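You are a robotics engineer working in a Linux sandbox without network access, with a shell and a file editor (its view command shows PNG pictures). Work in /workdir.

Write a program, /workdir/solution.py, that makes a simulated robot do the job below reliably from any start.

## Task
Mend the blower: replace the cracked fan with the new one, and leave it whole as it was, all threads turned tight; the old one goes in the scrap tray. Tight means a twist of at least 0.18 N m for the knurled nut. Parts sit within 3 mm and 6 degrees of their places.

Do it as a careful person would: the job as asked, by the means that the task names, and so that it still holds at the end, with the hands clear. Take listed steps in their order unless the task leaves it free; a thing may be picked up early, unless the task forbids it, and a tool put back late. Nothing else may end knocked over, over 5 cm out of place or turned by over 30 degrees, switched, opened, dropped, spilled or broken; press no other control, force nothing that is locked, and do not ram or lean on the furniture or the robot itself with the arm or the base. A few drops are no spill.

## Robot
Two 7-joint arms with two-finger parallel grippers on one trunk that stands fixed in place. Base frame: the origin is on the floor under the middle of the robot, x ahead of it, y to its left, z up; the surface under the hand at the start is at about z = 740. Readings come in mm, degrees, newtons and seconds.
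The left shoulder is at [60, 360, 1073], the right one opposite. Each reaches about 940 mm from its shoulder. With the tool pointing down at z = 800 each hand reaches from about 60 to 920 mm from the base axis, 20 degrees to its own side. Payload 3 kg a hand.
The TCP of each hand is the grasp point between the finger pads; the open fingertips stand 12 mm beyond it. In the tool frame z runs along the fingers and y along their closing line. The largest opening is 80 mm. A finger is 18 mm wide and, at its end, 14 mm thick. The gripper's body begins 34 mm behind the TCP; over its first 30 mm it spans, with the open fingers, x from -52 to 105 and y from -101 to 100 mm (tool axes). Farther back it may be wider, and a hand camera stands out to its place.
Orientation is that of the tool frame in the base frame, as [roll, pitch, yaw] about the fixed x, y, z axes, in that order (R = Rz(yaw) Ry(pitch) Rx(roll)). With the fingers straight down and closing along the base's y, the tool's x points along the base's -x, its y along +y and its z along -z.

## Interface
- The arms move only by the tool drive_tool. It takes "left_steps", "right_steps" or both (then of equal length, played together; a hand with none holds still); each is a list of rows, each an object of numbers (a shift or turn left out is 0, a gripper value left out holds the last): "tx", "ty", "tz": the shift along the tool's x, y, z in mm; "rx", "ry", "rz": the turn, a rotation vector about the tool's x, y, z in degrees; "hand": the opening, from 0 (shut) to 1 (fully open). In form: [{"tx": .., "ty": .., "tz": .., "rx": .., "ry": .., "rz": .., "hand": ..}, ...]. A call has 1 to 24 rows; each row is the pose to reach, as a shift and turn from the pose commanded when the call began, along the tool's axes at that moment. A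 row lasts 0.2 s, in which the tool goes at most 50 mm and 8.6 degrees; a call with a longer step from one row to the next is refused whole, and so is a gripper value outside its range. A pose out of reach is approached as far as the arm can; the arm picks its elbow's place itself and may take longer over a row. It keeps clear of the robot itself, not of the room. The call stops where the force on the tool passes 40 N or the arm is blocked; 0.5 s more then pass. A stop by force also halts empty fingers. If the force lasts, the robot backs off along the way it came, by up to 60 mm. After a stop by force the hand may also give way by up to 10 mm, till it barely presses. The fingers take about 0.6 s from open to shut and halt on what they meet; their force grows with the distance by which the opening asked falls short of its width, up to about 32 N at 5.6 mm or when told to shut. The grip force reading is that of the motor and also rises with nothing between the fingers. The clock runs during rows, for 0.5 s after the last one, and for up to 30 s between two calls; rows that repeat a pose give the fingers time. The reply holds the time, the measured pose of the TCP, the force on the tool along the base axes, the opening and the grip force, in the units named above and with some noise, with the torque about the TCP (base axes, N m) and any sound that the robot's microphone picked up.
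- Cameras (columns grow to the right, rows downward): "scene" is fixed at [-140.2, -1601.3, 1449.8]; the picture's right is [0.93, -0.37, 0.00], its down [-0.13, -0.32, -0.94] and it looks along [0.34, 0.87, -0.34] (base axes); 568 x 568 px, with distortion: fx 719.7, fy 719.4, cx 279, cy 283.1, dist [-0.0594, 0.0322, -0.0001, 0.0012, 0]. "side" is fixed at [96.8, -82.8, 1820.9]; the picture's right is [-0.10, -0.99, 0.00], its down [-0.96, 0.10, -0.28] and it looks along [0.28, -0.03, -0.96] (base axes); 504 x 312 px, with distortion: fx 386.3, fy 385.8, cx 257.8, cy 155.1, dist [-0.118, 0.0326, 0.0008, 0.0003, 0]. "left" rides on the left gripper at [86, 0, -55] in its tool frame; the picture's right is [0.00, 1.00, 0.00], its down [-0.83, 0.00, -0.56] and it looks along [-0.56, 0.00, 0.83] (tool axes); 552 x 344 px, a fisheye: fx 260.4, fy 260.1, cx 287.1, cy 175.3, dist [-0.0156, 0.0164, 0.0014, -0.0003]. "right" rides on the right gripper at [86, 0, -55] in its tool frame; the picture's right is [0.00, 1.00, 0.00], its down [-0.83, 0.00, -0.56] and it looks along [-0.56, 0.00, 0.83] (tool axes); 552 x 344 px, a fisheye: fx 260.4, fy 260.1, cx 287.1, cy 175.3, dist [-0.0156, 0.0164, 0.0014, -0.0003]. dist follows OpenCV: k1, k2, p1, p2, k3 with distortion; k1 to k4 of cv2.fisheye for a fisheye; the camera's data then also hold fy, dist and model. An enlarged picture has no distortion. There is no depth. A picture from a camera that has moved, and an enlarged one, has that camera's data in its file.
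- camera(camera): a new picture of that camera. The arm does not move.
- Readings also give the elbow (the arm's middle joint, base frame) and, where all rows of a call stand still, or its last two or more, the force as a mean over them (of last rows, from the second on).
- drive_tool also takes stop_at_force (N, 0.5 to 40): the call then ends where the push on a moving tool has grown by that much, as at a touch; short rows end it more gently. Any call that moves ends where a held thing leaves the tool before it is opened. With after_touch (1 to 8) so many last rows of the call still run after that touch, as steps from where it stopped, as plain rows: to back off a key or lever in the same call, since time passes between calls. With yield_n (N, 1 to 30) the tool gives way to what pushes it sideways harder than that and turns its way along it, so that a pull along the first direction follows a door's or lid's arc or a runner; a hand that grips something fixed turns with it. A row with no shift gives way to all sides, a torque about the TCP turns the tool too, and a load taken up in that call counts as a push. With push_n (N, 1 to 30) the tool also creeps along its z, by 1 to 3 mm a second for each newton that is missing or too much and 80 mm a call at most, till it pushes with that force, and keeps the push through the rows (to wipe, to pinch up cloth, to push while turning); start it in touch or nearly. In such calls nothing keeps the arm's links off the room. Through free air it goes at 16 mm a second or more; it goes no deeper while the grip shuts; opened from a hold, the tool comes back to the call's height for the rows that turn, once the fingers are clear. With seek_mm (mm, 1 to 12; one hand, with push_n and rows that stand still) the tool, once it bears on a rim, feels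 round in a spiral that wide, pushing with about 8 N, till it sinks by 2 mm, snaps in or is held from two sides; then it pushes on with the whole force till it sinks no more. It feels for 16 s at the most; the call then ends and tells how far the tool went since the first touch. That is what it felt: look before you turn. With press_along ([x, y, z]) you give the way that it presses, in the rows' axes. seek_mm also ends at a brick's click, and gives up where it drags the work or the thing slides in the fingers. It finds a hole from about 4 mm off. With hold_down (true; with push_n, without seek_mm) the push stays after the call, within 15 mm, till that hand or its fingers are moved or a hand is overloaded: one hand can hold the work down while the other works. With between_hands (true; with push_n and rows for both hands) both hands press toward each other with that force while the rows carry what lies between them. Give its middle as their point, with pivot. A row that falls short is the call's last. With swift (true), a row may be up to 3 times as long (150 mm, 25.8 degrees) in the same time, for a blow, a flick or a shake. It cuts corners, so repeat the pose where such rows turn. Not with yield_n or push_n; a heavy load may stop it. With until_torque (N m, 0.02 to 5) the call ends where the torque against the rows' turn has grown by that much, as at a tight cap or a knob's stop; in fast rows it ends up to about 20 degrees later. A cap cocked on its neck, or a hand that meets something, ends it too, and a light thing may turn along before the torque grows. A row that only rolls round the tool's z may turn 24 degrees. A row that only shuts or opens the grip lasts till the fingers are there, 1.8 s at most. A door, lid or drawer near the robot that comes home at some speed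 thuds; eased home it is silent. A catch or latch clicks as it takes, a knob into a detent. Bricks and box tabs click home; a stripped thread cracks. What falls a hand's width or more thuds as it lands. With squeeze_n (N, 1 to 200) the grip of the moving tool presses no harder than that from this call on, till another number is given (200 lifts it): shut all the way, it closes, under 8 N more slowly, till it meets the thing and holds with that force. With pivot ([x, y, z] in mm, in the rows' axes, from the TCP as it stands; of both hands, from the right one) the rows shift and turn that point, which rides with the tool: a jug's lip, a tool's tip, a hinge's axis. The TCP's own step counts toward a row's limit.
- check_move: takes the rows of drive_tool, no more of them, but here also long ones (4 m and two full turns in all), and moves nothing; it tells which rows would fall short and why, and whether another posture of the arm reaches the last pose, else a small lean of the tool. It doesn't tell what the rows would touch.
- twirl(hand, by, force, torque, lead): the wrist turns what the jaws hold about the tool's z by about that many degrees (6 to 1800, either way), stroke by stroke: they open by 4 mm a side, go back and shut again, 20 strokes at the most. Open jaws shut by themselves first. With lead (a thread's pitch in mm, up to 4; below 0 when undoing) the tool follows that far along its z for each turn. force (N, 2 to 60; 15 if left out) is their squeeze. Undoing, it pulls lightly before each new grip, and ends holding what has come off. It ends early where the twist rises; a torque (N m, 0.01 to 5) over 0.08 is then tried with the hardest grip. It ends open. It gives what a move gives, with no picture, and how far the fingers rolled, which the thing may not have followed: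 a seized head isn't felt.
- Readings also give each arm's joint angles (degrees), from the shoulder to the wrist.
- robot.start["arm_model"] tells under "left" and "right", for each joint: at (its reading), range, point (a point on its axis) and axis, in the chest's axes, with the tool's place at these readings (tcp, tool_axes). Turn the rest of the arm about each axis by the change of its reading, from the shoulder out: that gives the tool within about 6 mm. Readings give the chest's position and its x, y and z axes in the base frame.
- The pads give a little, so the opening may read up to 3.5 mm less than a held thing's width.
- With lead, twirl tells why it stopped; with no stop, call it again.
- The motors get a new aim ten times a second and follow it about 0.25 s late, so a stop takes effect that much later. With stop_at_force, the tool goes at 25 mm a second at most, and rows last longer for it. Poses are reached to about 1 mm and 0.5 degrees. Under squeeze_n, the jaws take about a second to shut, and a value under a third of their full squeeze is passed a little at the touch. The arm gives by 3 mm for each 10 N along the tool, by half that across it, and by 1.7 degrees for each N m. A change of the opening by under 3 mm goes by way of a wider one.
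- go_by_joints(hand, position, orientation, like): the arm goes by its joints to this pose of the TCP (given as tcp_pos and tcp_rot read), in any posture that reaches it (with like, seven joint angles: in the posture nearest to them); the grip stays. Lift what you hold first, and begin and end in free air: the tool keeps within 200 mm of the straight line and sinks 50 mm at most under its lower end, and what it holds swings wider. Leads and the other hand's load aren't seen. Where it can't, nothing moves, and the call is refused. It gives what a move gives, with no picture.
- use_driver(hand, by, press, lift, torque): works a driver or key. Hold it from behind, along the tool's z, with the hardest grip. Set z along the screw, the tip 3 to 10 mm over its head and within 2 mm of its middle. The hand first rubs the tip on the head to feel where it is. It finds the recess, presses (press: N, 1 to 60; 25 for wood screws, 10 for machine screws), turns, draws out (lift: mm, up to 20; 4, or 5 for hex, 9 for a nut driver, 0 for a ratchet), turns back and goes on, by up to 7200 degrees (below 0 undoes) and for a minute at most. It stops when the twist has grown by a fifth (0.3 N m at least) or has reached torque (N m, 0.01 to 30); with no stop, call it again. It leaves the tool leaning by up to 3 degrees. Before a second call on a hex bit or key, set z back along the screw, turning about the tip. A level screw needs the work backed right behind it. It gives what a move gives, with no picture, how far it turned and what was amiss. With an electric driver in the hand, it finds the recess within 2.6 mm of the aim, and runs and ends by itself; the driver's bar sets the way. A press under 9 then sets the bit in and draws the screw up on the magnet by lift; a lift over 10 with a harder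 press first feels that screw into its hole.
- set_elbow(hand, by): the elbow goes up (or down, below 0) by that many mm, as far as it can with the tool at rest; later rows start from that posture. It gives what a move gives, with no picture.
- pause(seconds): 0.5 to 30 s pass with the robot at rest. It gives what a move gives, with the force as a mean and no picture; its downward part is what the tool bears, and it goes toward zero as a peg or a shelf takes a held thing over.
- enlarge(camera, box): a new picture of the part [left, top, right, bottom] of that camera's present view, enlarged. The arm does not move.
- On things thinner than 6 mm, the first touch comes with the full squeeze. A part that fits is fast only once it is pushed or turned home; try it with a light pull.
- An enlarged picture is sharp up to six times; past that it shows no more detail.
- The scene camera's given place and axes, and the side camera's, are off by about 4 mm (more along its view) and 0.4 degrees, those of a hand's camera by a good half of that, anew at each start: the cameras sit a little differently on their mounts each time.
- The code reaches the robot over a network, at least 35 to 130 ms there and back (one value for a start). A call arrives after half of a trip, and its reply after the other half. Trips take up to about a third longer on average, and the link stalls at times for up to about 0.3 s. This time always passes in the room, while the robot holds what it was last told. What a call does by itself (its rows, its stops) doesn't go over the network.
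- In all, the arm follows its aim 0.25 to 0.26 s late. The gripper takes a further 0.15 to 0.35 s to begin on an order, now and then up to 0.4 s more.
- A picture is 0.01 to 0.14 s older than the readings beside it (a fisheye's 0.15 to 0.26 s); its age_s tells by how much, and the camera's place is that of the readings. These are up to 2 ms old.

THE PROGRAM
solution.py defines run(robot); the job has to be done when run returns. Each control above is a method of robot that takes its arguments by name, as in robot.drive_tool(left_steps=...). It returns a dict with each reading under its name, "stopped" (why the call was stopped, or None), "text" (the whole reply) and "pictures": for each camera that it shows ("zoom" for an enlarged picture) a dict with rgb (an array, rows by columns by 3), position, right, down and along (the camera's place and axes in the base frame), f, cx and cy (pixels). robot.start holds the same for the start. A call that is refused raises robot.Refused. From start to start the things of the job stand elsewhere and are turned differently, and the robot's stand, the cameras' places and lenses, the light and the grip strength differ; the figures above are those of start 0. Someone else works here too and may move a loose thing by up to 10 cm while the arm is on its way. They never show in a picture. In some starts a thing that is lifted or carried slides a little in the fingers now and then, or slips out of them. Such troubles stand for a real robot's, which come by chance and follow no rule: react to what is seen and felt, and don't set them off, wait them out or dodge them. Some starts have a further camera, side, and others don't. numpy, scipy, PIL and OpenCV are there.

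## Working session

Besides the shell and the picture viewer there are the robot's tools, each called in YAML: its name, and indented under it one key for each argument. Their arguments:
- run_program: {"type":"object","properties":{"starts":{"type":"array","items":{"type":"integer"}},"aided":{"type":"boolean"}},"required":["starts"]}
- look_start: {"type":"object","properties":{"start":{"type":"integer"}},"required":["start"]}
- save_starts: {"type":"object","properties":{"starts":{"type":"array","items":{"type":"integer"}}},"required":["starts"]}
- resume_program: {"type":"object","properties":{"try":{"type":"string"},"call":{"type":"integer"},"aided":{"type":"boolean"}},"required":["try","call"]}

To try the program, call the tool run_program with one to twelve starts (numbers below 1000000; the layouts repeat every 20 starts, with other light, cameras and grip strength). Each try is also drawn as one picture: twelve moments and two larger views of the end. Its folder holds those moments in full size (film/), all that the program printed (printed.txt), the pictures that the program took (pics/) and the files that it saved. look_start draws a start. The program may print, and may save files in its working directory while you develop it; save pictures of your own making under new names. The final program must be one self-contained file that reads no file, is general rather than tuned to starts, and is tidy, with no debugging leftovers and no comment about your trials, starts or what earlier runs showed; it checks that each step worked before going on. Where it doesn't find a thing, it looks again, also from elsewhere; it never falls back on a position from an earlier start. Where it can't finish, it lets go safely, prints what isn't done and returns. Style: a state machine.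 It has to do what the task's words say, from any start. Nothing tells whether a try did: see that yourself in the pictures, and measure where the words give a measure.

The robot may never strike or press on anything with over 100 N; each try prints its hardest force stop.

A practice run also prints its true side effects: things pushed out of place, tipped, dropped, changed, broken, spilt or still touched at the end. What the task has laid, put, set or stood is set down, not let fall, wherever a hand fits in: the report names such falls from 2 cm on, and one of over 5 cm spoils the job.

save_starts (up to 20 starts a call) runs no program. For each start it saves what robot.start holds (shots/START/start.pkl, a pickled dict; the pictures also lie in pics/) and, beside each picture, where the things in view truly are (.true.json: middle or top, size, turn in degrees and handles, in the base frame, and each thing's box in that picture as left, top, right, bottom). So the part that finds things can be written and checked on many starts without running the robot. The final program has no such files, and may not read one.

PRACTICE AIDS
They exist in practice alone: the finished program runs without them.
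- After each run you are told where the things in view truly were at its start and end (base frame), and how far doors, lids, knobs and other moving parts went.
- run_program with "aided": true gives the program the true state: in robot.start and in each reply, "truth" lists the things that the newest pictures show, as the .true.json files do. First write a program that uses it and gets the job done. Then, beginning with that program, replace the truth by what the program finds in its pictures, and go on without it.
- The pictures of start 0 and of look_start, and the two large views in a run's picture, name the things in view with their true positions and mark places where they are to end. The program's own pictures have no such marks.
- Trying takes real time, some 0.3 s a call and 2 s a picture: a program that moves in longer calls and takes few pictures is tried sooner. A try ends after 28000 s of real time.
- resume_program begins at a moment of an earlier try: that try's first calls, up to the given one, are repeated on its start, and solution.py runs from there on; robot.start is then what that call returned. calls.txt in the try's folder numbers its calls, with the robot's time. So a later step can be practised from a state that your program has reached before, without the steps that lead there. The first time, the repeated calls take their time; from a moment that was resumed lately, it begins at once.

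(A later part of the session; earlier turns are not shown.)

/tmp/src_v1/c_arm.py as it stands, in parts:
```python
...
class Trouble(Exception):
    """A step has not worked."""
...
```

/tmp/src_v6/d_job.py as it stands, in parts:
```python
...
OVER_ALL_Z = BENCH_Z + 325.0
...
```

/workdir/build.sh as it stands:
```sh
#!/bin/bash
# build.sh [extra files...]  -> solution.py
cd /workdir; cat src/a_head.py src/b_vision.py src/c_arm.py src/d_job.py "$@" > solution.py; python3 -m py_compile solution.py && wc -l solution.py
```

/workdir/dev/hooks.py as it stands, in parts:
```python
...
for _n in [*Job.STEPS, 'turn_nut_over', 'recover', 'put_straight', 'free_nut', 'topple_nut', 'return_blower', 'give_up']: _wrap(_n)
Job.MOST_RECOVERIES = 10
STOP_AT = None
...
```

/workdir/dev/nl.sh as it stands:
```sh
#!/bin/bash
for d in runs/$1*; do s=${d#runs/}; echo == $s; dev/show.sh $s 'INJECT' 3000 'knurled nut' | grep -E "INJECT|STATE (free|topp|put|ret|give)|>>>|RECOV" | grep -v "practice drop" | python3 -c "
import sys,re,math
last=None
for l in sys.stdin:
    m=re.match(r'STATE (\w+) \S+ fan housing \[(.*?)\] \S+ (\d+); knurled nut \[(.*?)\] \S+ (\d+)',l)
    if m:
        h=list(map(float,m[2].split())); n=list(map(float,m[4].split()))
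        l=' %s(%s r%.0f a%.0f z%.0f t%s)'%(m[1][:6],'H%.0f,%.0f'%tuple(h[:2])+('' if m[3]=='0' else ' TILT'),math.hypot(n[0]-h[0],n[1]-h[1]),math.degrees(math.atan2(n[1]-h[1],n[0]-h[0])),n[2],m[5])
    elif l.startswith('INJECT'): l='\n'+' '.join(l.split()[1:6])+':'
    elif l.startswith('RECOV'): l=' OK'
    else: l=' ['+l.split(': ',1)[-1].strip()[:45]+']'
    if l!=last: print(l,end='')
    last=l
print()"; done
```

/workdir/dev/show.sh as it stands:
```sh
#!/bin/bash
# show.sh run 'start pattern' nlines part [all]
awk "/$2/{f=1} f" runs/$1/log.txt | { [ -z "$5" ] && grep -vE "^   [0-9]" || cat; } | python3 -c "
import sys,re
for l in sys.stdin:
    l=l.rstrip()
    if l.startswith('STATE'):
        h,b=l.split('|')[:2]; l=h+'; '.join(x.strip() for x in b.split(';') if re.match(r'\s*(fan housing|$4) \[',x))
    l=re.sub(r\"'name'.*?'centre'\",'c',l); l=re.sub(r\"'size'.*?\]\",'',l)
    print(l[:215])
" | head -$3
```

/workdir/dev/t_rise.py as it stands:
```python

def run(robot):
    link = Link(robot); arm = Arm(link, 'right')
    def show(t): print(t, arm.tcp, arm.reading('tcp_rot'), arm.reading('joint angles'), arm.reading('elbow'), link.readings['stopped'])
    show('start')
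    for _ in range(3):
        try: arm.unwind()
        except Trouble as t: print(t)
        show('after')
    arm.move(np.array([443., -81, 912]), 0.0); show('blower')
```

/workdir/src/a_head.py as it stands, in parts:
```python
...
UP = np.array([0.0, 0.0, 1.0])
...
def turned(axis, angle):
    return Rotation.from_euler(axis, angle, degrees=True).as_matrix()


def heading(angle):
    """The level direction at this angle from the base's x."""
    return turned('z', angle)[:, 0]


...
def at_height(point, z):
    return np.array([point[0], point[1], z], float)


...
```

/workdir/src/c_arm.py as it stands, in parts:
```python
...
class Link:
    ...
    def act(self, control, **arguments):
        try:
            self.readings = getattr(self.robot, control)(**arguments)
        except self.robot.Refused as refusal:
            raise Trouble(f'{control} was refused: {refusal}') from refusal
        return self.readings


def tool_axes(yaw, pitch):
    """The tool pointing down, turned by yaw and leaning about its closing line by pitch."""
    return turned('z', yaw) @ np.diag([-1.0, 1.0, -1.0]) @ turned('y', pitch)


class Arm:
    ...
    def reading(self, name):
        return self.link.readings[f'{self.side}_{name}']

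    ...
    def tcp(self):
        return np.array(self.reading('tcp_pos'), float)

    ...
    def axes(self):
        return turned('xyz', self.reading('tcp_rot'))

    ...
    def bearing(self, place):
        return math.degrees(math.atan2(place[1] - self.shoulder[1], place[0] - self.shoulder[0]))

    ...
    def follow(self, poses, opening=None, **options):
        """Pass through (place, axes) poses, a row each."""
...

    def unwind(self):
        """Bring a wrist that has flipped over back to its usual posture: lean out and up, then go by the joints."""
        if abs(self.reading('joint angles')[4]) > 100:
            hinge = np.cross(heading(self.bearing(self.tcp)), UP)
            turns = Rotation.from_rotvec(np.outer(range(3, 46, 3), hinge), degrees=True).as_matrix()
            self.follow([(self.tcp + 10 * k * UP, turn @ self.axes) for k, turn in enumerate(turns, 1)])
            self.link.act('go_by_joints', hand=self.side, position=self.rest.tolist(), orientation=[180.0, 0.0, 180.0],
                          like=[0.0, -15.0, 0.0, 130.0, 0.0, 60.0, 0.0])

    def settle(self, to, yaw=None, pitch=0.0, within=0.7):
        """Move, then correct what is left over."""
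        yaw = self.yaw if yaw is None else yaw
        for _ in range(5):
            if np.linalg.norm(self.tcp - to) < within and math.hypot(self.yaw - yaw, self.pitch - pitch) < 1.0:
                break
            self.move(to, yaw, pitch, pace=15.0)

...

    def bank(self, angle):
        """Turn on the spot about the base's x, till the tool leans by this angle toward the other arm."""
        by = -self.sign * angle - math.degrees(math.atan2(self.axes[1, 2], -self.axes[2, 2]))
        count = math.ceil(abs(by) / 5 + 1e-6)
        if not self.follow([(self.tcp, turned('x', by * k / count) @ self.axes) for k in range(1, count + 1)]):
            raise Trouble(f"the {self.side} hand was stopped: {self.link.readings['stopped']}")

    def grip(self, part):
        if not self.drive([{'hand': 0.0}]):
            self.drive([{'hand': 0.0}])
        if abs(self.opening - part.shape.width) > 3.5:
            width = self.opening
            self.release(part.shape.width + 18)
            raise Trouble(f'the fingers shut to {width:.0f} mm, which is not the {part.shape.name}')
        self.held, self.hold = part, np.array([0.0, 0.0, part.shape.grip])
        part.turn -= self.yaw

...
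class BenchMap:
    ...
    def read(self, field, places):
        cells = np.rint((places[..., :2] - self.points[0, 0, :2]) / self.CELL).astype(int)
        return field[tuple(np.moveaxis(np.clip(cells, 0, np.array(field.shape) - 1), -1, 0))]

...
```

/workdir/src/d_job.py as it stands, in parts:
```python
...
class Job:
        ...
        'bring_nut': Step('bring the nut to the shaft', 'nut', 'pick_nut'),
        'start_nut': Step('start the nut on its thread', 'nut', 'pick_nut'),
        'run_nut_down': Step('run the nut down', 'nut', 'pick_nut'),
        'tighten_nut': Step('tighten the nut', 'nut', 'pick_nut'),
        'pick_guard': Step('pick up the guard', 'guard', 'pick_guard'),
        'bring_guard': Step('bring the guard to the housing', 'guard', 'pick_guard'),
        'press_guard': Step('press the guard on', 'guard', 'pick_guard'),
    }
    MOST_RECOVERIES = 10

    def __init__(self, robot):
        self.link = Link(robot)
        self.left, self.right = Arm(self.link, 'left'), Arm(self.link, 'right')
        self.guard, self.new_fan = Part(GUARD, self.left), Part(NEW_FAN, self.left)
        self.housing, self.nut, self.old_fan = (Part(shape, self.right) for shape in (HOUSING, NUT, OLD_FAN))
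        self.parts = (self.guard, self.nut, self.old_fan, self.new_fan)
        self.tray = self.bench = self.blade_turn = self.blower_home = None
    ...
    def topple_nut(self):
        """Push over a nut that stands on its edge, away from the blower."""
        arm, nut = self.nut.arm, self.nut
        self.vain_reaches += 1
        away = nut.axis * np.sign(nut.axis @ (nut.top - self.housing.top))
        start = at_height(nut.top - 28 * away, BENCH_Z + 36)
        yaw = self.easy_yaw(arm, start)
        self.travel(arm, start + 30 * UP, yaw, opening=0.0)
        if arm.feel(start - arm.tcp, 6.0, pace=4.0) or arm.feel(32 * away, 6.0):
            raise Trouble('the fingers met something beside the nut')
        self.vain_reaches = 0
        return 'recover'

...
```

run_program:
  starts: [213,214,215,216,217,218,219,220,204,209,210,223]
  aided: true

```text
start 213: the program ran to its end; ended at 911 s after 606 calls; force stops 0; side effects: none; picture: runs/048_start213/film.png
truly, at the start (base frame, mm): fan housing middle [547.0, -16.0, 796.0], turned -77.0 degrees; fan middle [504.0, 293.0, 758.0], turned -116.0 degrees; knurled nut middle [547.0, -16.0, 839.0], turned -77.0 degrees; fan guard middle [547.0, -16.0, 858.0], turned -77.0 degrees; cracked fan middle [543.0, -19.0, 814.0], turned -77.0 degrees; scrap top [490.0, -367.0, 744.0], turned -68.0 degrees; scrap tray middle [490.0, -367.0, 755.0], turned -68.0 degrees
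truly, at the end (base frame, mm): fan housing middle [545.0, -20.0, 796.0], turned -79.0 degrees; fan middle [549.0, -16.0, 814.0], turned 110.0 degrees; knurled nut middle [545.0, -20.0, 839.0], turned 46.0 degrees; fan guard middle [545.0, -20.0, 858.0], turned -79.0 degrees; cracked fan middle [489.0, -370.0, 762.0], turned -72.0 degrees; scrap top [490.0, -367.0, 744.0], turned -68.0 degrees; scrap tray middle [490.0, -367.0, 755.0], turned -68.0 degrees
Could not lay the nut aside: practice drop.
Could not bring the nut to the shaft: practice drop.
Could not bring the nut to the shaft: the nut has left the fingers.
Could not bring the nut to the shaft: practice drop.
The nut is upside down; turning it over.
Could not bring the guard to the housing: the guard has left the fingers.
The blower is mended.

start 214: the program ran to its end; ended at 701 s after 471 calls; force stops 0; side effects: none; picture: runs/048_start214/film.png
truly, at the start (base frame, mm): fan housing middle [494.0, 74.0, 796.0], turned -48.0 degrees; fan middle [589.0, 406.0, 758.0], turned -71.0 degrees; knurled nut middle [494.0, 74.0, 839.0], turned -48.0 degrees; fan guard middle [494.0, 74.0, 858.0], turned -48.0 degrees; cracked fan middle [492.0, 69.0, 814.0], turned -48.0 degrees; scrap top [651.0, -246.0, 744.0], turned -88.0 degrees; leaflet middle [865.0, 172.0, 873.0], turned -88.0 degrees; scrap tray middle [651.0, -246.0, 755.0], turned -88.0 degrees
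truly, at the end (base frame, mm): fan housing middle [483.0, 78.0, 796.0], turned -48.0 degrees; fan middle [481.0, 73.0, 814.0], turned -49.0 degrees; knurled nut middle [483.0, 78.0, 839.0], turned 166.0 degrees; fan guard middle [483.0, 78.0, 858.0], turned -50.0 degrees; cracked fan middle [647.0, -251.0, 762.0], turned -47.0 degrees; scrap top [651.0, -246.0, 744.0], turned -88.0 degrees
Could not lay the nut aside: practice drop.
Could not bring the nut to the shaft: practice drop.
The blower is mended.

start 215: the program ran to its end; ended at 1131 s after 762 calls; force stops 0; side effects: none; picture: runs/048_start215/film.png
truly, at the start (base frame, mm): fan housing middle [458.0, -130.0, 796.0], turned -122.0 degrees; fan middle [649.0, 138.0, 758.0], turned -147.0 degrees; knurled nut middle [458.0, -130.0, 839.0], turned -122.0 degrees; fan guard middle [458.0, -130.0, 858.0], turned -122.0 degrees; cracked fan middle [453.0, -130.0, 814.0], turned -122.0 degrees; scrap top [499.0, -477.0, 744.0], turned -105.0 degrees; scrap tray middle [499.0, -477.0, 755.0], turned -105.0 degrees; leaflet middle [793.0, -241.0, 873.0], turned -101.0 degrees
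truly, at the end (base frame, mm): fan housing middle [454.0, -132.0, 796.0], turned -120.0 degrees; fan middle [455.0, -127.0, 814.0], turned 140.0 degrees; knurled nut middle [454.0, -132.0, 839.0], turned 177.0 degrees; fan guard middle [454.0, -132.0, 858.0], turned -121.0 degrees; cracked fan middle [493.0, -475.0, 762.0], turned -116.0 degrees; scrap top [499.0, -477.0, 744.0], turned -105.0 degrees; scrap tray middle [499.0, -477.0, 755.0], turned -105.0 degrees
Could not lay the nut aside: practice drop.
Could not bring the nut to the shaft: practice drop.
The nut is upside down; turning it over.
Could not bring the nut to the shaft: practice drop.
The blower is mended.

start 216: the program ran to its end; ended at 572 s after 374 calls; force stops 0; side effects: none; picture: runs/048_start216/film.png
truly, at the start (base frame, mm): fan housing middle [440.0, 54.0, 796.0], turned -115.0 degrees; fan middle [630.0, 321.0, 758.0], turned -72.0 degrees; knurled nut middle [440.0, 54.0, 839.0], turned -115.0 degrees; fan guard middle [440.0, 54.0, 858.0], turned -115.0 degrees; cracked fan middle [435.0, 54.0, 814.0], turned -115.0 degrees; scrap top [462.0, -263.0, 744.0], turned -115.0 degrees; scrap tray middle [462.0, -263.0, 755.0], turned -115.0 degrees; leaflet middle [760.0, -21.0, 873.0], turned -85.0 degrees
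truly, at the end (base frame, mm): fan housing middle [443.0, 55.0, 796.0], turned -115.0 degrees; fan middle [438.0, 55.0, 814.0], turned -112.0 degrees; knurled nut middle [443.0, 55.0, 839.0], turned -43.0 degrees; fan guard middle [443.0, 55.0, 858.0], turned -115.0 degrees; cracked fan middle [464.0, -267.0, 762.0], turned 27.0 degrees; scrap top [462.0, -263.0, 744.0], turned -115.0 degrees; scrap tray middle [462.0, -263.0, 755.0], turned -115.0 degrees
Could not lay the nut aside: practice drop.
Could not bring the nut to the shaft: practice drop.
Could not bring the nut to the shaft: the fingers shut to 0 mm, which is not the nut.
The blower is mended.

start 217: the program ran to its end; ended at 644 s after 409 calls; force stops 0; side effects: none; picture: runs/048_start217/film.png
truly, at the start (base frame, mm): fan housing middle [462.0, -23.0, 796.0], turned -83.0 degrees; fan middle [677.0, 200.0, 758.0], turned -5.0 degrees; knurled nut middle [462.0, -23.0, 839.0], turned -83.0 degrees; fan guard middle [462.0, -23.0, 858.0], turned -83.0 degrees; cracked fan middle [457.0, -26.0, 814.0], turned -83.0 degrees; scrap top [486.0, -279.0, 744.0], turned -93.0 degrees; leaflet middle [757.0, -237.0, 873.0], turned -98.0 degrees; scrap tray middle [486.0, -279.0, 755.0], turned -93.0 degrees
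truly, at the end (base frame, mm): fan housing middle [458.0, -29.0, 796.0], turned -81.0 degrees; fan middle [454.0, -32.0, 814.0], turned -82.0 degrees; knurled nut middle [458.0, -29.0, 839.0], turned -39.0 degrees; fan guard middle [458.0, -29.0, 858.0], turned -82.0 degrees; cracked fan middle [485.0, -282.0, 762.0], turned -86.0 degrees; scrap top [486.0, -279.0, 744.0], turned -93.0 degrees; scrap tray middle [486.0, -279.0, 755.0], turned -93.0 degrees
Could not lay the nut aside: practice drop.
Could not lay the nut aside: the nut has left the fingers.
Could not lay the nut aside: the right hand was stopped: stopped in row 1 (right hand): the held thing left the tool; the commanded pose is now the measured one.
Could not bring the nut to the shaft: the nut has left the fingers.
The blower is mended.

start 218: the program ran to its end; ended at 1054 s after 668 calls; force stops 0; side effects: none; picture: runs/048_start218/film.png
truly, at the start (base frame, mm): fan housing middle [510.0, -59.0, 796.0], turned -86.0 degrees; fan middle [528.0, 232.0, 758.0], turned 37.0 degrees; knurled nut middle [510.0, -59.0, 839.0], turned -86.0 degrees; fan guard middle [510.0, -59.0, 858.0], turned -86.0 degrees; cracked fan middle [506.0, -62.0, 814.0], turned -86.0 degrees; scrap top [433.0, -346.0, 744.0], turned -79.0 degrees; scrap tray middle [433.0, -346.0, 755.0], turned -79.0 degrees; leaflet middle [779.0, -3.0, 873.0], turned -94.0 degrees
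truly, at the end (base frame, mm): fan housing middle [514.0, -65.0, 796.0], turned -85.0 degrees; fan middle [515.0, -70.0, 814.0], turned -8.0 degrees; knurled nut middle [514.0, -65.0, 839.0], turned -92.0 degrees; fan guard middle [514.0, -65.0, 858.0], turned -85.0 degrees; cracked fan middle [433.0, -345.0, 762.0], turned -157.0 degrees; scrap top [433.0, -347.0, 744.0], turned -80.0 degrees; scrap tray middle [433.0, -347.0, 755.0], turned -80.0 degrees
Could not lay the nut aside: practice drop.
Could not bring the nut to the shaft: practice drop.
The nut is upside down; turning it over.
Could not bring the nut to the shaft: practice drop.
The blower is mended.

start 219: the program ran to its end; ended at 501 s after 303 calls; force stops 0; side effects: none; picture: runs/048_start219/film.png
truly, at the start (base frame, mm): fan housing middle [413.0, 65.0, 796.0], turned -51.0 degrees; fan middle [525.0, 387.0, 758.0], turned 39.0 degrees; knurled nut middle [413.0, 65.0, 839.0], turned -51.0 degrees; fan guard middle [413.0, 65.0, 858.0], turned -51.0 degrees; cracked fan middle [411.0, 60.0, 814.0], turned -51.0 degrees; scrap top [489.0, -292.0, 744.0], turned -97.0 degrees; leaflet middle [738.0, -109.0, 873.0], turned -86.0 degrees; scrap tray middle [489.0, -292.0, 755.0], turned -97.0 degrees
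truly, at the end (base frame, mm): fan housing middle [413.0, 68.0, 796.0], turned -51.0 degrees; fan middle [418.0, 68.0, 814.0], turned 67.0 degrees; knurled nut middle [413.0, 68.0, 839.0], turned -124.0 degrees; fan guard middle [413.0, 68.0, 858.0], turned -51.0 degrees; cracked fan middle [487.0, -295.0, 762.0], turned -46.0 degrees; scrap top [489.0, -292.0, 744.0], turned -96.0 degrees; scrap tray middle [489.0, -292.0, 755.0], turned -96.0 degrees
Could not lay the nut aside: practice drop.
Could not lay the nut aside: the nut has left the fingers.
Could not bring the nut to the shaft: the nut has left the fingers.
The blower is mended.

start 220: the program ran to its end; ended at 990 s after 689 calls; force stops 0; side effects: none; picture: runs/048_start220/film.png
truly, at the start (base frame, mm): fan housing middle [418.0, -18.0, 796.0], turned -91.0 degrees; fan middle [405.0, 229.0, 758.0], turned -69.0 degrees; knurled nut middle [418.0, -18.0, 839.0], turned -91.0 degrees; fan guard middle [418.0, -18.0, 858.0], turned -91.0 degrees; cracked fan middle [413.0, -20.0, 814.0], turned -91.0 degrees; scrap top [415.0, -377.0, 744.0], turned -110.0 degrees; leaflet middle [725.0, -114.0, 873.0], turned -78.0 degrees; scrap tray middle [415.0, -377.0, 755.0], turned -110.0 degrees
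truly, at the end (base frame, mm): fan housing middle [418.0, -19.0, 796.0], turned -89.0 degrees; fan middle [415.0, -15.0, 814.0], turned -174.0 degrees; knurled nut middle [569.0, -508.0, 747.0], turned 92.0 degrees; fan guard middle [537.0, 434.0, 754.0], turned -91.0 degrees; cracked fan middle [412.0, -381.0, 762.0], turned -88.0 degrees; scrap top [415.0, -377.0, 744.0], turned -110.0 degrees; scrap tray middle [415.0, -377.0, 755.0], turned -110.0 degrees
Could not lay the nut aside: practice drop.
Could not bring the nut to the shaft: practice drop.
Could not bring the nut to the shaft: the right hand fell short of its aim.
Could not bring the nut to the shaft: the right hand fell short of its aim.
Not done: start the nut on its thread; run the nut down; tighten the nut; pick up the guard; bring the guard to the housing; press the guard on.

start 204: the program ran to its end; ended at 731 s after 508 calls; force stops 0; side effects: none; picture: runs/048_start204/film.png
truly, at the start (base frame, mm): fan housing middle [520.0, 113.0, 796.0], turned -67.0 degrees; fan middle [438.0, 379.0, 758.0], turned -21.0 degrees; knurled nut middle [520.0, 113.0, 839.0], turned -67.0 degrees; fan guard middle [520.0, 113.0, 858.0], turned -67.0 degrees; cracked fan middle [516.0, 109.0, 814.0], turned -67.0 degrees; scrap top [443.0, -267.0, 744.0], turned -105.0 degrees; scrap tray middle [443.0, -267.0, 755.0], turned -105.0 degrees; leaflet middle [790.0, -59.0, 873.0], turned -89.0 degrees
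truly, at the end (base frame, mm): fan housing middle [521.0, 118.0, 796.0], turned -65.0 degrees; fan middle [517.0, 114.0, 814.0], turned -65.0 degrees; knurled nut middle [521.0, 118.0, 839.0], turned -29.0 degrees; fan guard middle [521.0, 118.0, 858.0], turned -65.0 degrees; cracked fan middle [440.0, -272.0, 762.0], turned -67.0 degrees; scrap top [443.0, -267.0, 744.0], turned -105.0 degrees; scrap tray middle [443.0, -267.0, 755.0], turned -105.0 degrees
Could not lay the nut aside: practice drop.
Could not bring the nut to the shaft: practice drop.
The blower is mended.

start 209: the program ran to its end; ended at 433 s after 358 calls; force stops 1, the hardest at 40 N; side effects: none; picture: runs/048_start209/film.png
truly, at the start (base frame, mm): fan housing middle [411.0, -46.0, 796.0], turned -107.0 degrees; fan middle [461.0, 323.0, 758.0], turned -152.0 degrees; knurled nut middle [411.0, -46.0, 839.0], turned -107.0 degrees; fan guard middle [411.0, -46.0, 858.0], turned -107.0 degrees; cracked fan middle [406.0, -47.0, 814.0], turned -107.0 degrees; scrap top [398.0, -344.0, 744.0], turned -66.0 degrees; scrap tray middle [398.0, -344.0, 755.0], turned -66.0 degrees; leaflet middle [715.0, -1.0, 873.0], turned -99.0 degrees
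truly, at the end (base frame, mm): fan housing middle [412.0, -42.0, 796.0], turned -104.0 degrees; fan middle [461.0, 323.0, 758.0], turned -152.0 degrees; knurled nut middle [339.0, -216.0, 754.0], turned -111.0 degrees; fan guard middle [611.0, 509.0, 754.0], turned -107.0 degrees; cracked fan middle [407.0, -43.0, 814.0], turned -103.0 degrees; scrap top [399.0, -343.0, 744.0], turned -66.0 degrees; scrap tray middle [399.0, -343.0, 755.0], turned -66.0 degrees
Could not lay the nut aside: practice drop.
Could not lay the nut aside: the fingers met something beside the nut.
Could not lay the nut aside: the fingers met something beside the nut.
Could not lay the nut aside: the fingers met something beside the nut.
Could not lay the nut aside: the fingers met something beside the nut.
Could not lay the nut aside: the fingers met something beside the nut.
Could not lay the nut aside: the fingers met something beside the nut.
Could not lay the nut aside: the fingers met something beside the nut.
Not done: lay the nut aside; take the cracked fan out; lay the cracked fan in the scrap tray; pick up the new fan; bring the new fan to the shaft; slide the new fan home; pick up the nut; bring the nut to the shaft; start the nut on its thread; run the nut down; tighten the nut; pick up the guard; bring the guard to the housing; press the guard on.

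start 210: the program ran to its end; ended at 757 s after 558 calls; force stops 0; side effects: none; picture: runs/048_start210/film.png
truly, at the start (base frame, mm): fan housing middle [412.0, -124.0, 796.0], turned -87.0 degrees; fan middle [521.0, 149.0, 758.0], turned 88.0 degrees; knurled nut middle [412.0, -124.0, 839.0], turned -87.0 degrees; fan guard middle [412.0, -124.0, 858.0], turned -87.0 degrees; cracked fan middle [408.0, -126.0, 814.0], turned -87.0 degrees; scrap top [410.0, -491.0, 744.0], turned -114.0 degrees; scrap tray middle [410.0, -491.0, 755.0], turned -114.0 degrees; leaflet middle [724.0, -255.0, 873.0], turned -103.0 degrees
truly, at the end (base frame, mm): fan housing middle [412.0, -126.0, 796.0], turned -92.0 degrees; fan middle [417.0, -128.0, 814.0], turned 32.0 degrees; knurled nut middle [524.0, -193.0, 747.0], turned -164.0 degrees; fan guard middle [736.0, 244.0, 754.0], turned -87.0 degrees; cracked fan middle [408.0, -497.0, 762.0], turned -64.0 degrees; scrap top [410.0, -491.0, 744.0], turned -114.0 degrees; scrap tray middle [410.0, -491.0, 755.0], turned -114.0 degrees; leaflet middle [724.0, -255.0, 873.0], turned -103.0 degrees
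Could not lay the nut aside: practice drop.
Could not bring the nut to the shaft: practice drop.
Not done: bring the nut to the shaft; start the nut on its thread; run the nut down; tighten the nut; pick up the guard; bring the guard to the housing; press the guard on.

start 223: the program ran to its end; ended at 1207 s after 775 calls; force stops 0; side effects: none; picture: runs/048_start223/film.png
truly, at the start (base frame, mm): fan housing middle [635.0, -44.0, 796.0], turned -66.0 degrees; fan middle [691.0, 288.0, 758.0], turned 170.0 degrees; knurled nut middle [635.0, -44.0, 839.0], turned -66.0 degrees; fan guard middle [635.0, -44.0, 858.0], turned -66.0 degrees; cracked fan middle [632.0, -48.0, 814.0], turned -66.0 degrees; scrap top [503.0, -382.0, 744.0], turned -93.0 degrees; scrap tray middle [503.0, -382.0, 755.0], turned -93.0 degrees
truly, at the end (base frame, mm): fan housing middle [630.0, -41.0, 796.0], turned -68.0 degrees; fan middle [625.0, -39.0, 814.0], turned -137.0 degrees; knurled nut middle [630.0, -41.0, 839.0], turned -166.0 degrees; fan guard middle [630.0, -41.0, 858.0], turned -68.0 degrees; cracked fan middle [499.0, -386.0, 762.0], turned -72.0 degrees; scrap top [503.0, -382.0, 744.0], turned -93.0 degrees; scrap tray middle [503.0, -382.0, 755.0], turned -93.0 degrees
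Could not lay the nut aside: practice drop.
Could not lay the cracked fan in the scrap tray: the cracked fan has left the fingers.
Could not bring the nut to the shaft: practice drop.
The nut is upside down; turning it over.
Could not bring the nut to the shaft: practice drop.
Could not bring the nut to the shaft: the fingers shut to 0 mm, which is not the nut.
The blower is mended.
```

```bash
cd /workdir; dev/nl.sh 048_start220; dev/nl.sh 048_start209; dev/nl.sh 048_start210; grep -B8 -A6 -m1 "passed its limit" runs/048_start209/log.txt | cut -c1-200; grep -B12 -A3 -m1 "fell short" runs/048_start220/log.txt | cut -c1-200
```

```text
== 048_start220

park_nut d 139 pace 18: free_n(H417,-17 r130 a-128 z760 t180) free_n(H417,4 r150 a-122 z754 t180) put_st(H423,10 r159 a-122 z754 t180) return(H423,10 r546 a-74 z754 t180)
bring_nut d 74 pace 18: free_n(H417,-16 r62 a-58 z831 t15) free_n(H395,-18 r72 a-28 z829 t13) free_n(H396,-41 r72 a86 z828 t14) free_n(H416,-40 r72 a152 z828 t14) free_n(H416,-19 r71 a-92 z821 t14) [the right hand fell short of its aim.] free_n(H416,-19 r71 a-92 z821 t14) free_n(H415,3 r71 a-92 z821 t14) free_n(H416,-20 r84 a157 z781 t90) put_st(H439,-19 r165 a175 z754 t180) return(H439,-19 r527 a-76 z754 t180) give_u(H418,-19 r1 a180 z846 t180) [start the nut on its thread; run the nut down]
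== 048_start209

park_nut d 74 pace 25: free_n(H411,-45 r84 a-164 z781 t90) topple(H418,-23 r209 a-112 z775 t90) [the fingers met something beside the nut.] topple(H418,-23 r209 a-112 z775 t90) [the fingers met something beside the nut.] free_n(H418,-23 r209 a-112 z775 t90) topple(H425,-12 r221 a-113 z775 t90) [the fingers met something beside the nut.] free_n(H425,-12 r221 a-113 z775 t90) topple(H431,6 r240 a-113 z775 t90) [the fingers met something beside the nut.] topple(H431,6 r240 a-113 z775 t90) [the fingers met something beside the nut.] topple(H431,6 r240 a-113 z775 t90) [the fingers met something beside the nut.] topple(H431,6 r240 a-113 z775 t90) [the fingers met something beside the nut.] give_u(H431,6 r240 a-113 z775 t90) return(H431,6 r240 a-113 z775 t90) [lay the nut aside; take the cracked fan out; ]
== 048_start210

park_nut d 83 pace 12: free_n(H412,-124 r76 a-126 z760 t0) free_n(H408,-102 r120 a-106 z762 t18) put_st(H423,-48 r173 a-106 z754 t0) return(H423,-48 r253 a-86 z754 t0)
bring_nut d 115 pace 12: free_n(H412,-126 r119 a-33 z760 t0) free_n(H388,-127 r144 a-27 z764 t20) topple(H354,-113 r180 a-26 z764 t20) give_u(H354,-113 r183 a-26 z754 t0) return(H354,-113 r183 a-26 z754 t0) [bring the nut to the shaft; start the nut on ]
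  MEASURE v12 housing [413.3 -46.9 849.3] axis [0. 0.] sup 0.73 intool [-30.4   0.1  58.3] err [ 2.3 -1.9 -2.7] tilt 0 yaw -107.0
   69.0 r drive n1  [387.4, -45.6, 907.0] [179.9, 0.3, -179.8] F [-0.9, 0.5, -0.7] T 0.0 w 80.2 0.2 J [16, 0, 28, 146, -1, 33, 44] 
  MEASURE v13 housing [411.7 -44.4 852. ] axis [0. 0.] sup 0.72 intool [-24.    1.   55.2] err [ 0.7  0.6 -0. ] tilt 0 yaw -107.0
   70.5 r drive n3  [387.7, -44.9, 906.6] [179.7, 0.3, 123.4] F [-0.3, 0.9, -0.1] T 0.07 w 80.2 0.0 J [17, 0, 27, 146, -1, 33, 101] 
   71.7 r drive n3  [411.3, -44.2, 864.0] [-179.8, -0.3, 122.2] F [-0.4, -0.2, -0.3] T 0.0 w 47.0 0.0 J [16, 10, 25, 143, -8, 28, 105] 
   73.2 r drive n5 {'stop_at_force': 6.0} [411.4, -44.6, 847.4] [-179.8, -0.3, 122.3] F [-0.4, -0.3, 0.5] T -0.02 w 47.0 0.1 J [17, 13, 23, 142, -11, 26, 107] 
   74.0 r drive n1  [411.9, -44.7, 846.3] [-180.0, 0.3, 121.7] F [-0.1, -0.6, 0.1] T 0.0 w 47.0 0.0 J [18, 13, 23, 142, -12, 26, 109] 
   75.2 r drive n1  [411.5, -45.0, 846.3] [-180.0, 0.4, 121.7] F [-1.8, 0.1, -0.3] T 0.0 w 28.8 43.1 J [18, 13, 23, 143, -12, 26, 109] 
   77.8 r drive n13 {'until_torque': 1.0} [411.4, -45.1, 846.9] [-179.9, -0.2, -40.8] F [0.4, 0.6, -0.1] T 0.05 w 28.8 43.1 J [-18, 23, 56, 141, -38, 32, -70] stops so far: 1, the hardest at 40 N | st
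   79.3 r drive n1  [411.4, -45.1, 846.9] [-179.9, -0.2, -40.9] F [0.1, -0.4, 0.0] T 0.02 w 41.1 0.1 J [-18, 23, 56, 141, -38, 32, -70] stops so far: 1, the hardest at 40 N
   81.7 r drive n9  [411.3, -45.2, 846.6] [179.9, 0.3, 121.3] F [0.1, -1.0, 1.5] T -0.02 w 41.1 0.0 J [20, 13, 20, 143, -11, 26, 108] stops so far: 1, the hardest at 40 N
   82.4 r drive n1  [411.2, -44.4, 847.6] [179.7, -0.1, 122.2] F [-0.1, -0.3, 0.4] T 0.0 w 41.1 0.1 J [20, 12, 21, 143, -10, 25, 107] stops so far: 1, the hardest at 40 N
   83.6 r drive n1  [411.6, -44.5, 847.4] [179.7, -0.1, 122.2] F [0.3, -0.5, -1.0] T 0.02 w 28.2 43.1 J [20, 13, 21, 143, -10, 25, 107] stops so far: 1, the hardest at 40 N
   86.8 r drive n13 {'until_torque': 1.0} [411.4, -44.2, 848.5] [179.8, -0.1, 52.5] F [-1.3, -0.1, 0.1] T 0.0 w 28.0 43.4 J [-32, 36, 69, 139, -55, 41, -152] stops so far: 1, the hardest at 40 N
   88.0 r drive n1  [411.5, -44.2, 848.6] [179.8, -0.1, 51.9] F [0.0, 0.3, -0.3] T 0.01 w 41.4 0.2 J [-31, 35, 68, 139, -55, 41, -152] stops so far: 1, the hardest at 40 N
  LOOSE [120, 124, 127] [413.2 -89.9 820. ] dir 79 sup 0.75 [413.0, -90.0, 811.0] 121.0 14 [30.0, 29.0, 14.0]
STATE free_nut 676.5 | fan housing [416. -19. 852.] -87.0 0; fan [416. -19. 834.] -96.0 1; knurled nut [413. -90. 821.] 121.0 14; fan guard [537. 434. 769.] -91.0 0; cracked fan [ 416. -378.  780.] -8
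   679.3 r set_e n0 {'by': 150.0} [470.0, -77.5, 985.9] [-180.0, 0.2, -0.7] F [0.0, -0.6, -0.3] T 0.0 w 80.3 0.1 J [-69, 8, 104, 134, -11, 48, -137] 
   680.7 r drive n4  [470.1, -78.1, 1064.3] [-180.0, 0.2, -0.7] F [-0.6, 0.5, -0.1] T -0.01 w 80.3 0.1 J [-77, 19, 116, 128, -19, 62, -130] 
   682.9 r drive n8  [469.8, -77.1, 1064.2] [180.0, 0.1, 179.3] F [-0.4, 0.6, -0.2] T -0.01 w 80.3 0.1 J [-101, 11, 138, 129, -9, 60, 42] 
   684.5 r drive n5  [392.0, -18.0, 1065.4] [-179.9, 0.1, -179.3] F [0.5, 0.2, -0.2] T 0.02 w 80.3 0.1 J [-91, 16, 139, 132, -12, 60, 54] 
   686.5 r drive n7  [389.5, -21.3, 905.5] [179.9, -0.4, -179.7] F [0.8, 1.1, 0.2] T -0.01 w 80.3 0.0 J [-84, -5, 130, 142, 8, 35, 40] 
  MEASURE v131 housing [416.1 -18.4 851.8] axis [0. 0.] sup 0.75 intool [-27.    2.6  53.5] err [ 0.1  0.6 -0.2] tilt 0 yaw -87.0
   688.0 r drive n4  [391.9, -17.9, 985.7] [-179.9, 0.2, 179.7] F [0.4, 0.9, -0.6] T 0.0 w 80.3 0.1 J [-88, 8, 134, 139, -8, 47, 52] 
  BASE v132 3
   689.4 r drive n3  [392.4, -17.8, 986.7] [179.7, 0.3, 125.5] F [0.5, -0.1, 0.6] T -0.01 w 80.3 0.1 J [-94, 7, 140, 139, -7, 47, 106] 
   691.0 r drive n7  [360.1, -21.2, 947.9] [-179.5, -0.6, 110.3] F [0.1, -0.1, -0.4] T 0.0 w 80.3 0.2 J [-115, 5, 163, 145, -1, 40, 119] 
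>>> Could not bring the nut to the shaft: the right hand fell short of its aim.
STATE recover 691.0 | fan housing [416. -19. 852.] -87.0 0; fan [416. -19. 834.] -96.0 1; knurled nut [413. -90. 821.] 121.0 14; fan guard [537. 434. 769.] -91.0 0; cracked fan [ 416. -378.  780.] -88
   692.0 r drive n3  [361.9, -22.4, 975.4] [-179.5, -0.6, 110.9] F [1.0, 0.7, 0.2] T 0.01 w 80.3 0.0 J [-114, 9, 162, 144, -3, 45, 119] 
   693.0 r drive n4  [365.1, -22.4, 1020.2] [-179.9, -0.9, 111.4] F [0.6, 0.8, 0.6] T -0.01 w 80.3 0.0 J [-113, 13, 161, 140, -4, 52, 120] 
```

```bash
cd /workdir; python3 - <<'E'
def rep(a,b):
    global s
    assert s.count(a)==1,(s.count(a),a)
    s=s.replace(a,b)
p='src/c_arm.py'; s=open(p).read()
a=s.index("    def unwind(self):"); b=s.index("    def settle(self")
s=s[:a]+'''    def unwind(self):
        """Bring an arm that has twisted toward its limits to rest: lean out and up, then go by the joints."""
        if max(abs(self.reading('joint angles')[joint]) for joint in (2, 4)) > 100:
            hinge = np.cross(heading(self.bearing(self.tcp)), UP)
            turns = Rotation.from_rotvec(np.outer(range(3, 46, 3), hinge), degrees=True).as_matrix()
            places = np.linspace(self.tcp, at_height(self.tcp, OVER_ALL_Z + 60), len(turns))
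            self.follow(list(zip(places, turns @ self.axes)))
            self.link.act('go_by_joints', hand=self.side, position=self.rest.tolist(), orientation=[180.0, 0.0, 180.0],
                          like=[0.0, -15.0, 0.0, 130.0, 0.0, 60.0, 0.0])

'''+s[b:]
open(p,'w').write(s)
p='src/d_job.py'; s=open(p).read()
rep("MOST_RECOVERIES = 10","MOST_RECOVERIES = 20")
rep('''        """Push over a nut that stands on its edge, away from the blower."""
        arm, nut = self.nut.arm, self.nut
        self.vain_reaches += 1
        away = nut.axis * np.sign(nut.axis @ (nut.top - self.housing.top))
''','''        """Push over a nut that stands on its edge: away from the blower, or after a vain try from the next side."""
        arm, nut = self.nut.arm, self.nut
        away = turned('z', 90 * self.vain_reaches) @ nut.axis * np.sign(nut.axis @ (nut.top - self.housing.top))
        self.vain_reaches += 1
''')
open(p,'w').write(s)
E
sed -i 's/^Job.MOST_RECOVERIES = 10$//' dev/hooks.py; ./build.sh dev/t_rise.py; awk 'length>120' src/*.py; grep -n " 69[0-3]\.[0-9] " runs/048_start220/calls.txt
```

```text
1472 solution.py
487:487 691.0 s drive_tool
488:488 692.0 s drive_tool
489:489 693.0 s drive_tool
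```

resume_program:
  try: "041_start185"
  call: 208

```text
start 185: the program ran to its end; ended at 390 s after 3 calls; force stops 0; side effects: none; picture: runs/049_start185/film.png
truly, at the start (base frame, mm): fan housing middle [443.0, -81.0, 796.0], turned -141.0 degrees; fan middle [606.0, 186.0, 758.0], turned -96.0 degrees; knurled nut middle [443.0, -81.0, 839.0], turned -141.0 degrees; fan guard middle [443.0, -81.0, 858.0], turned -141.0 degrees; cracked fan middle [439.0, -79.0, 814.0], turned -141.0 degrees; scrap top [478.0, -397.0, 744.0], turned -123.0 degrees; scrap tray middle [478.0, -397.0, 755.0], turned -123.0 degrees; leaflet middle [769.0, -158.0, 873.0], turned -91.0 degrees
truly, at the end (base frame, mm): fan housing middle [443.0, -81.0, 796.0], turned -141.0 degrees; fan middle [439.0, -78.0, 814.0], turned -151.0 degrees; knurled nut middle [341.0, -536.0, 747.0], turned 125.0 degrees; fan guard middle [365.0, 161.0, 754.0], turned -141.0 degrees; cracked fan middle [472.0, -399.0, 762.0], turned -146.0 degrees; scrap top [478.0, -397.0, 744.0], turned -123.0 degrees; leaflet middle [769.0, -158.0, 873.0], turned -91.0 degrees; scrap tray middle [478.0, -397.0, 755.0], turned -123.0 degrees
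start [ 340.7 -535.7  785.7] [-179.8, -0.3, 179.6] [-56.9, 27.8, 34.2, 138.6, 138.0, -23.6, -166.0] [212.1, -509.3, 1318.7] None
after [ 430.1 -500.  1065.4] [-179.9, -0.3, 179.9] [-9.7, -26.6, -10.2, 146.1, -5.5, 60.5, -16.0] [-11.5, -363.9, 1390.2] None
after [ 430.1 -500.  1065.4] [-179.9, -0.3, 179.9] [-9.7, -26.6, -10.2, 146.1, -5.5, 60.5, -16.0] [-11.5, -363.9, 1390.2] None
after [ 430.1 -500.  1065.4] [-179.9, -0.3, 179.9] [-9.7, -26.6, -10.2, 146.1, -5.5, 60.5, -16.0] [-11.5, -363.9, 1390.2] None
blower [443.7 -81.4 911.9] [179.8, 0.3, -179.9] [12.1, 2.8, 23.7, 142.3, -2.0, 34.8, 37.3] [141.4, -307.2, 1387.0] None
```

```bash
cd /workdir; python3 - <<'E'
def rep(a,b):
    global s
    assert s.count(a)==1,(s.count(a),a)
    s=s.replace(a,b)
p='src/c_arm.py'; s=open(p).read()
a=s.index("    def unwind(self):"); b=s.index("    def settle(self")
s=s[:a]+s[b:]
a=s.index("    def bank(self"); b=s.index("    def grip(self")
s=s[:a]+'''    def lean(self, axes, rise=0.0):
        """Turn the tool the shortest way to these axes, in free air."""
        by = Rotation.from_matrix(axes @ self.axes.T).as_rotvec(degrees=True)
        count = math.ceil(max(np.linalg.norm(by) / 4, abs(rise) / 25, 0.1))
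        poses = [(self.tcp + rise * share * UP, Rotation.from_rotvec(by * share, degrees=True).as_matrix() @ self.axes)
                 for share in np.arange(1, count + 1) / count]
        if not self.follow(poses):
            raise Trouble(f"the {self.side} hand was stopped: {self.link.readings['stopped']}")

    def bank(self, angle):
        """Turn on the spot about the base's x, till the tool leans by this angle toward the other arm."""
        by = -self.sign * angle - math.degrees(math.atan2(self.axes[1, 2], -self.axes[2, 2]))
        self.lean(turned('x', by) @ self.axes)

    def unwind(self):
        """Bring an arm that has twisted toward its limits to rest: lean out and up, then go by the joints."""
        if max(abs(self.reading('joint angles')[joint]) for joint in (2, 4)) > 100:
            upright, hinge = tool_axes(self.yaw, 0.0), np.cross(heading(self.bearing(self.tcp)), UP)
            outward = Rotation.from_rotvec(45 * hinge, degrees=True).as_matrix()
            self.lean(outward @ upright, OVER_ALL_Z + 60 - self.tcp[2])
            try:
                self.link.act('go_by_joints', hand=self.side, position=self.rest.tolist(),
                              orientation=[180.0, 0.0, 180.0], like=[0.0, -15.0, 0.0, 130.0, 0.0, 60.0, 0.0])
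            except Trouble:
                self.lean(upright)

'''+s[b:]
open(p,'w').write(s)
E
./build.sh dev/t_rise.py; awk 'length>120' src/*.py
```

```text
1481 solution.py
```

resume_program:
  try: "041_start185"
  call: 208

```text
start 185: the program ran to its end; ended at 390 s after 3 calls; force stops 0; side effects: none; picture: runs/050_start185/film.png
truly, at the start (base frame, mm): fan housing middle [443.0, -81.0, 796.0], turned -141.0 degrees; fan middle [606.0, 186.0, 758.0], turned -96.0 degrees; knurled nut middle [443.0, -81.0, 839.0], turned -141.0 degrees; fan guard middle [443.0, -81.0, 858.0], turned -141.0 degrees; cracked fan middle [439.0, -79.0, 814.0], turned -141.0 degrees; scrap top [478.0, -397.0, 744.0], turned -123.0 degrees; scrap tray middle [478.0, -397.0, 755.0], turned -123.0 degrees; leaflet middle [769.0, -158.0, 873.0], turned -91.0 degrees
truly, at the end (base frame, mm): fan housing middle [443.0, -81.0, 796.0], turned -141.0 degrees; fan middle [439.0, -78.0, 814.0], turned -151.0 degrees; knurled nut middle [341.0, -536.0, 747.0], turned 125.0 degrees; fan guard middle [365.0, 161.0, 754.0], turned -141.0 degrees; cracked fan middle [472.0, -399.0, 762.0], turned -146.0 degrees; scrap top [478.0, -397.0, 744.0], turned -123.0 degrees; leaflet middle [769.0, -158.0, 873.0], turned -91.0 degrees; scrap tray middle [478.0, -397.0, 755.0], turned -123.0 degrees
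start [ 340.7 -535.7  785.7] [-179.8, -0.3, 179.6] [-56.9, 27.8, 34.2, 138.6, 138.0, -23.6, -166.0] [212.1, -509.3, 1318.7] None
after [ 429.9 -499.9 1064.7] [179.9, 0.0, -179.9] [-9.5, -26.8, -10.6, 146.3, -5.3, 60.2, -16.4] [-9.1, -365.3, 1392.7] None
after [ 429.9 -499.9 1064.7] [179.9, 0.0, -179.9] [-9.5, -26.8, -10.6, 146.3, -5.3, 60.2, -16.4] [-9.1, -365.3, 1392.7] None
after [ 429.9 -499.9 1064.7] [179.9, 0.0, -179.9] [-9.5, -26.8, -10.6, 146.3, -5.3, 60.2, -16.4] [-9.1, -365.3, 1392.7] None
blower [444.2 -82.1 910.6] [180.0, 0.0, -180.0] [12.3, 3.1, 23.5, 142.1, -2.2, 35.1, 37.4] [141.6, -309.5, 1380.5] None
```

resume_program:
  try: "048_start220"
  call: 487

```text
start 220: the program ran to its end; ended at 702 s after 3 calls; force stops 0; side effects: none; picture: runs/051_start220/film.png
truly, at the start (base frame, mm): fan housing middle [418.0, -18.0, 796.0], turned -91.0 degrees; fan middle [405.0, 229.0, 758.0], turned -69.0 degrees; knurled nut middle [418.0, -18.0, 839.0], turned -91.0 degrees; fan guard middle [418.0, -18.0, 858.0], turned -91.0 degrees; cracked fan middle [413.0, -20.0, 814.0], turned -91.0 degrees; scrap top [415.0, -377.0, 744.0], turned -110.0 degrees; leaflet middle [725.0, -114.0, 873.0], turned -78.0 degrees; scrap tray middle [415.0, -377.0, 755.0], turned -110.0 degrees
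truly, at the end (base frame, mm): fan housing middle [416.0, -19.0, 796.0], turned -87.0 degrees; fan middle [411.0, -20.0, 814.0], turned -96.0 degrees; knurled nut middle [413.0, -90.0, 811.0], turned 121.0 degrees; fan guard middle [537.0, 434.0, 754.0], turned -91.0 degrees; cracked fan middle [412.0, -381.0, 762.0], turned -88.0 degrees; scrap top [415.0, -377.0, 744.0], turned -110.0 degrees; leaflet middle [725.0, -114.0, 873.0], turned -78.0 degrees; scrap tray middle [415.0, -377.0, 755.0], turned -110.0 degrees
start [359.8 -21.  947.9] [-179.5, -0.6, 110.3] [-115.1, 5.3, 163.2, 144.8, -1.1, 40.4, 118.8] [101.1, -324.0, 1396.2] None
after [ 430.  -500.2 1064.8] [180.0, 0.1, -179.9] [-9.4, -26.8, -10.7, 146.4, -5.4, 60.0, -16.4] [-11.3, -361.6, 1394.8] None
after [ 430.  -500.2 1064.8] [180.0, 0.1, -179.9] [-9.4, -26.8, -10.7, 146.4, -5.4, 60.0, -16.4] [-11.3, -361.6, 1394.8] None
after [ 430.  -500.2 1064.8] [180.0, 0.1, -179.9] [-9.4, -26.8, -10.7, 146.4, -5.4, 60.0, -16.4] [-11.3, -361.6, 1394.8] None
blower [442.7 -80.5 912.1] [180.0, 0.1, -179.9] [12.4, 2.8, 23.5, 142.2, -2.0, 35.2, 37.5] [138.9, -309.1, 1386.7] None
```

```bash
cd /workdir; ls; cat build.sh; wc -l src/*.py; ls dev; ls runs | tail -20
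```

```text
__pycache__
build.sh
dev
pics
runs
shots
solution.py
src
start0
#!/bin/bash
# build.sh [extra files...]  -> solution.py
cd /workdir; cat src/a_head.py src/b_vision.py src/c_arm.py src/d_job.py "$@" > solution.py; python3 -m py_compile solution.py && wc -l solution.py
   92 src/a_head.py
  321 src/b_vision.py
  325 src/c_arm.py
  733 src/d_job.py
 1471 total
allcol.py
ask1.py
ask2.py
ba.py
base1.py
cast.py
cast2.py
col.py
drift.py
drops1.py
drops_view.py
e1.py
e10.py
e11.py
e12.py
e2.py
e3.py
e4.py
e5.py
e6.py
e7.py
e8.py
e9.py
flip.py
gv.py
hooks.py
inject.py
lg.sh
lib.py
lib2.py
mont.py
mos.py
nl.sh
nut1.py
nut2.py
nutloop.py
plan1.py
probe.py
prof.py
show.sh
slips.py
sp.py
sup.py
sup1.py
sup2.py
sup3.py
t1.py
t2.py
t3.py
t4.py
t5.py
t7.py
t_rise.py
vis.py
047_start208
047_start209
047_start210
047_start211
047_start212
048_start204
048_start209
048_start210
048_start213
048_start214
048_start215
048_start216
048_start217
048_start218
048_start219
048_start220
048_start223
049_start185
050_start185
051_start220
```

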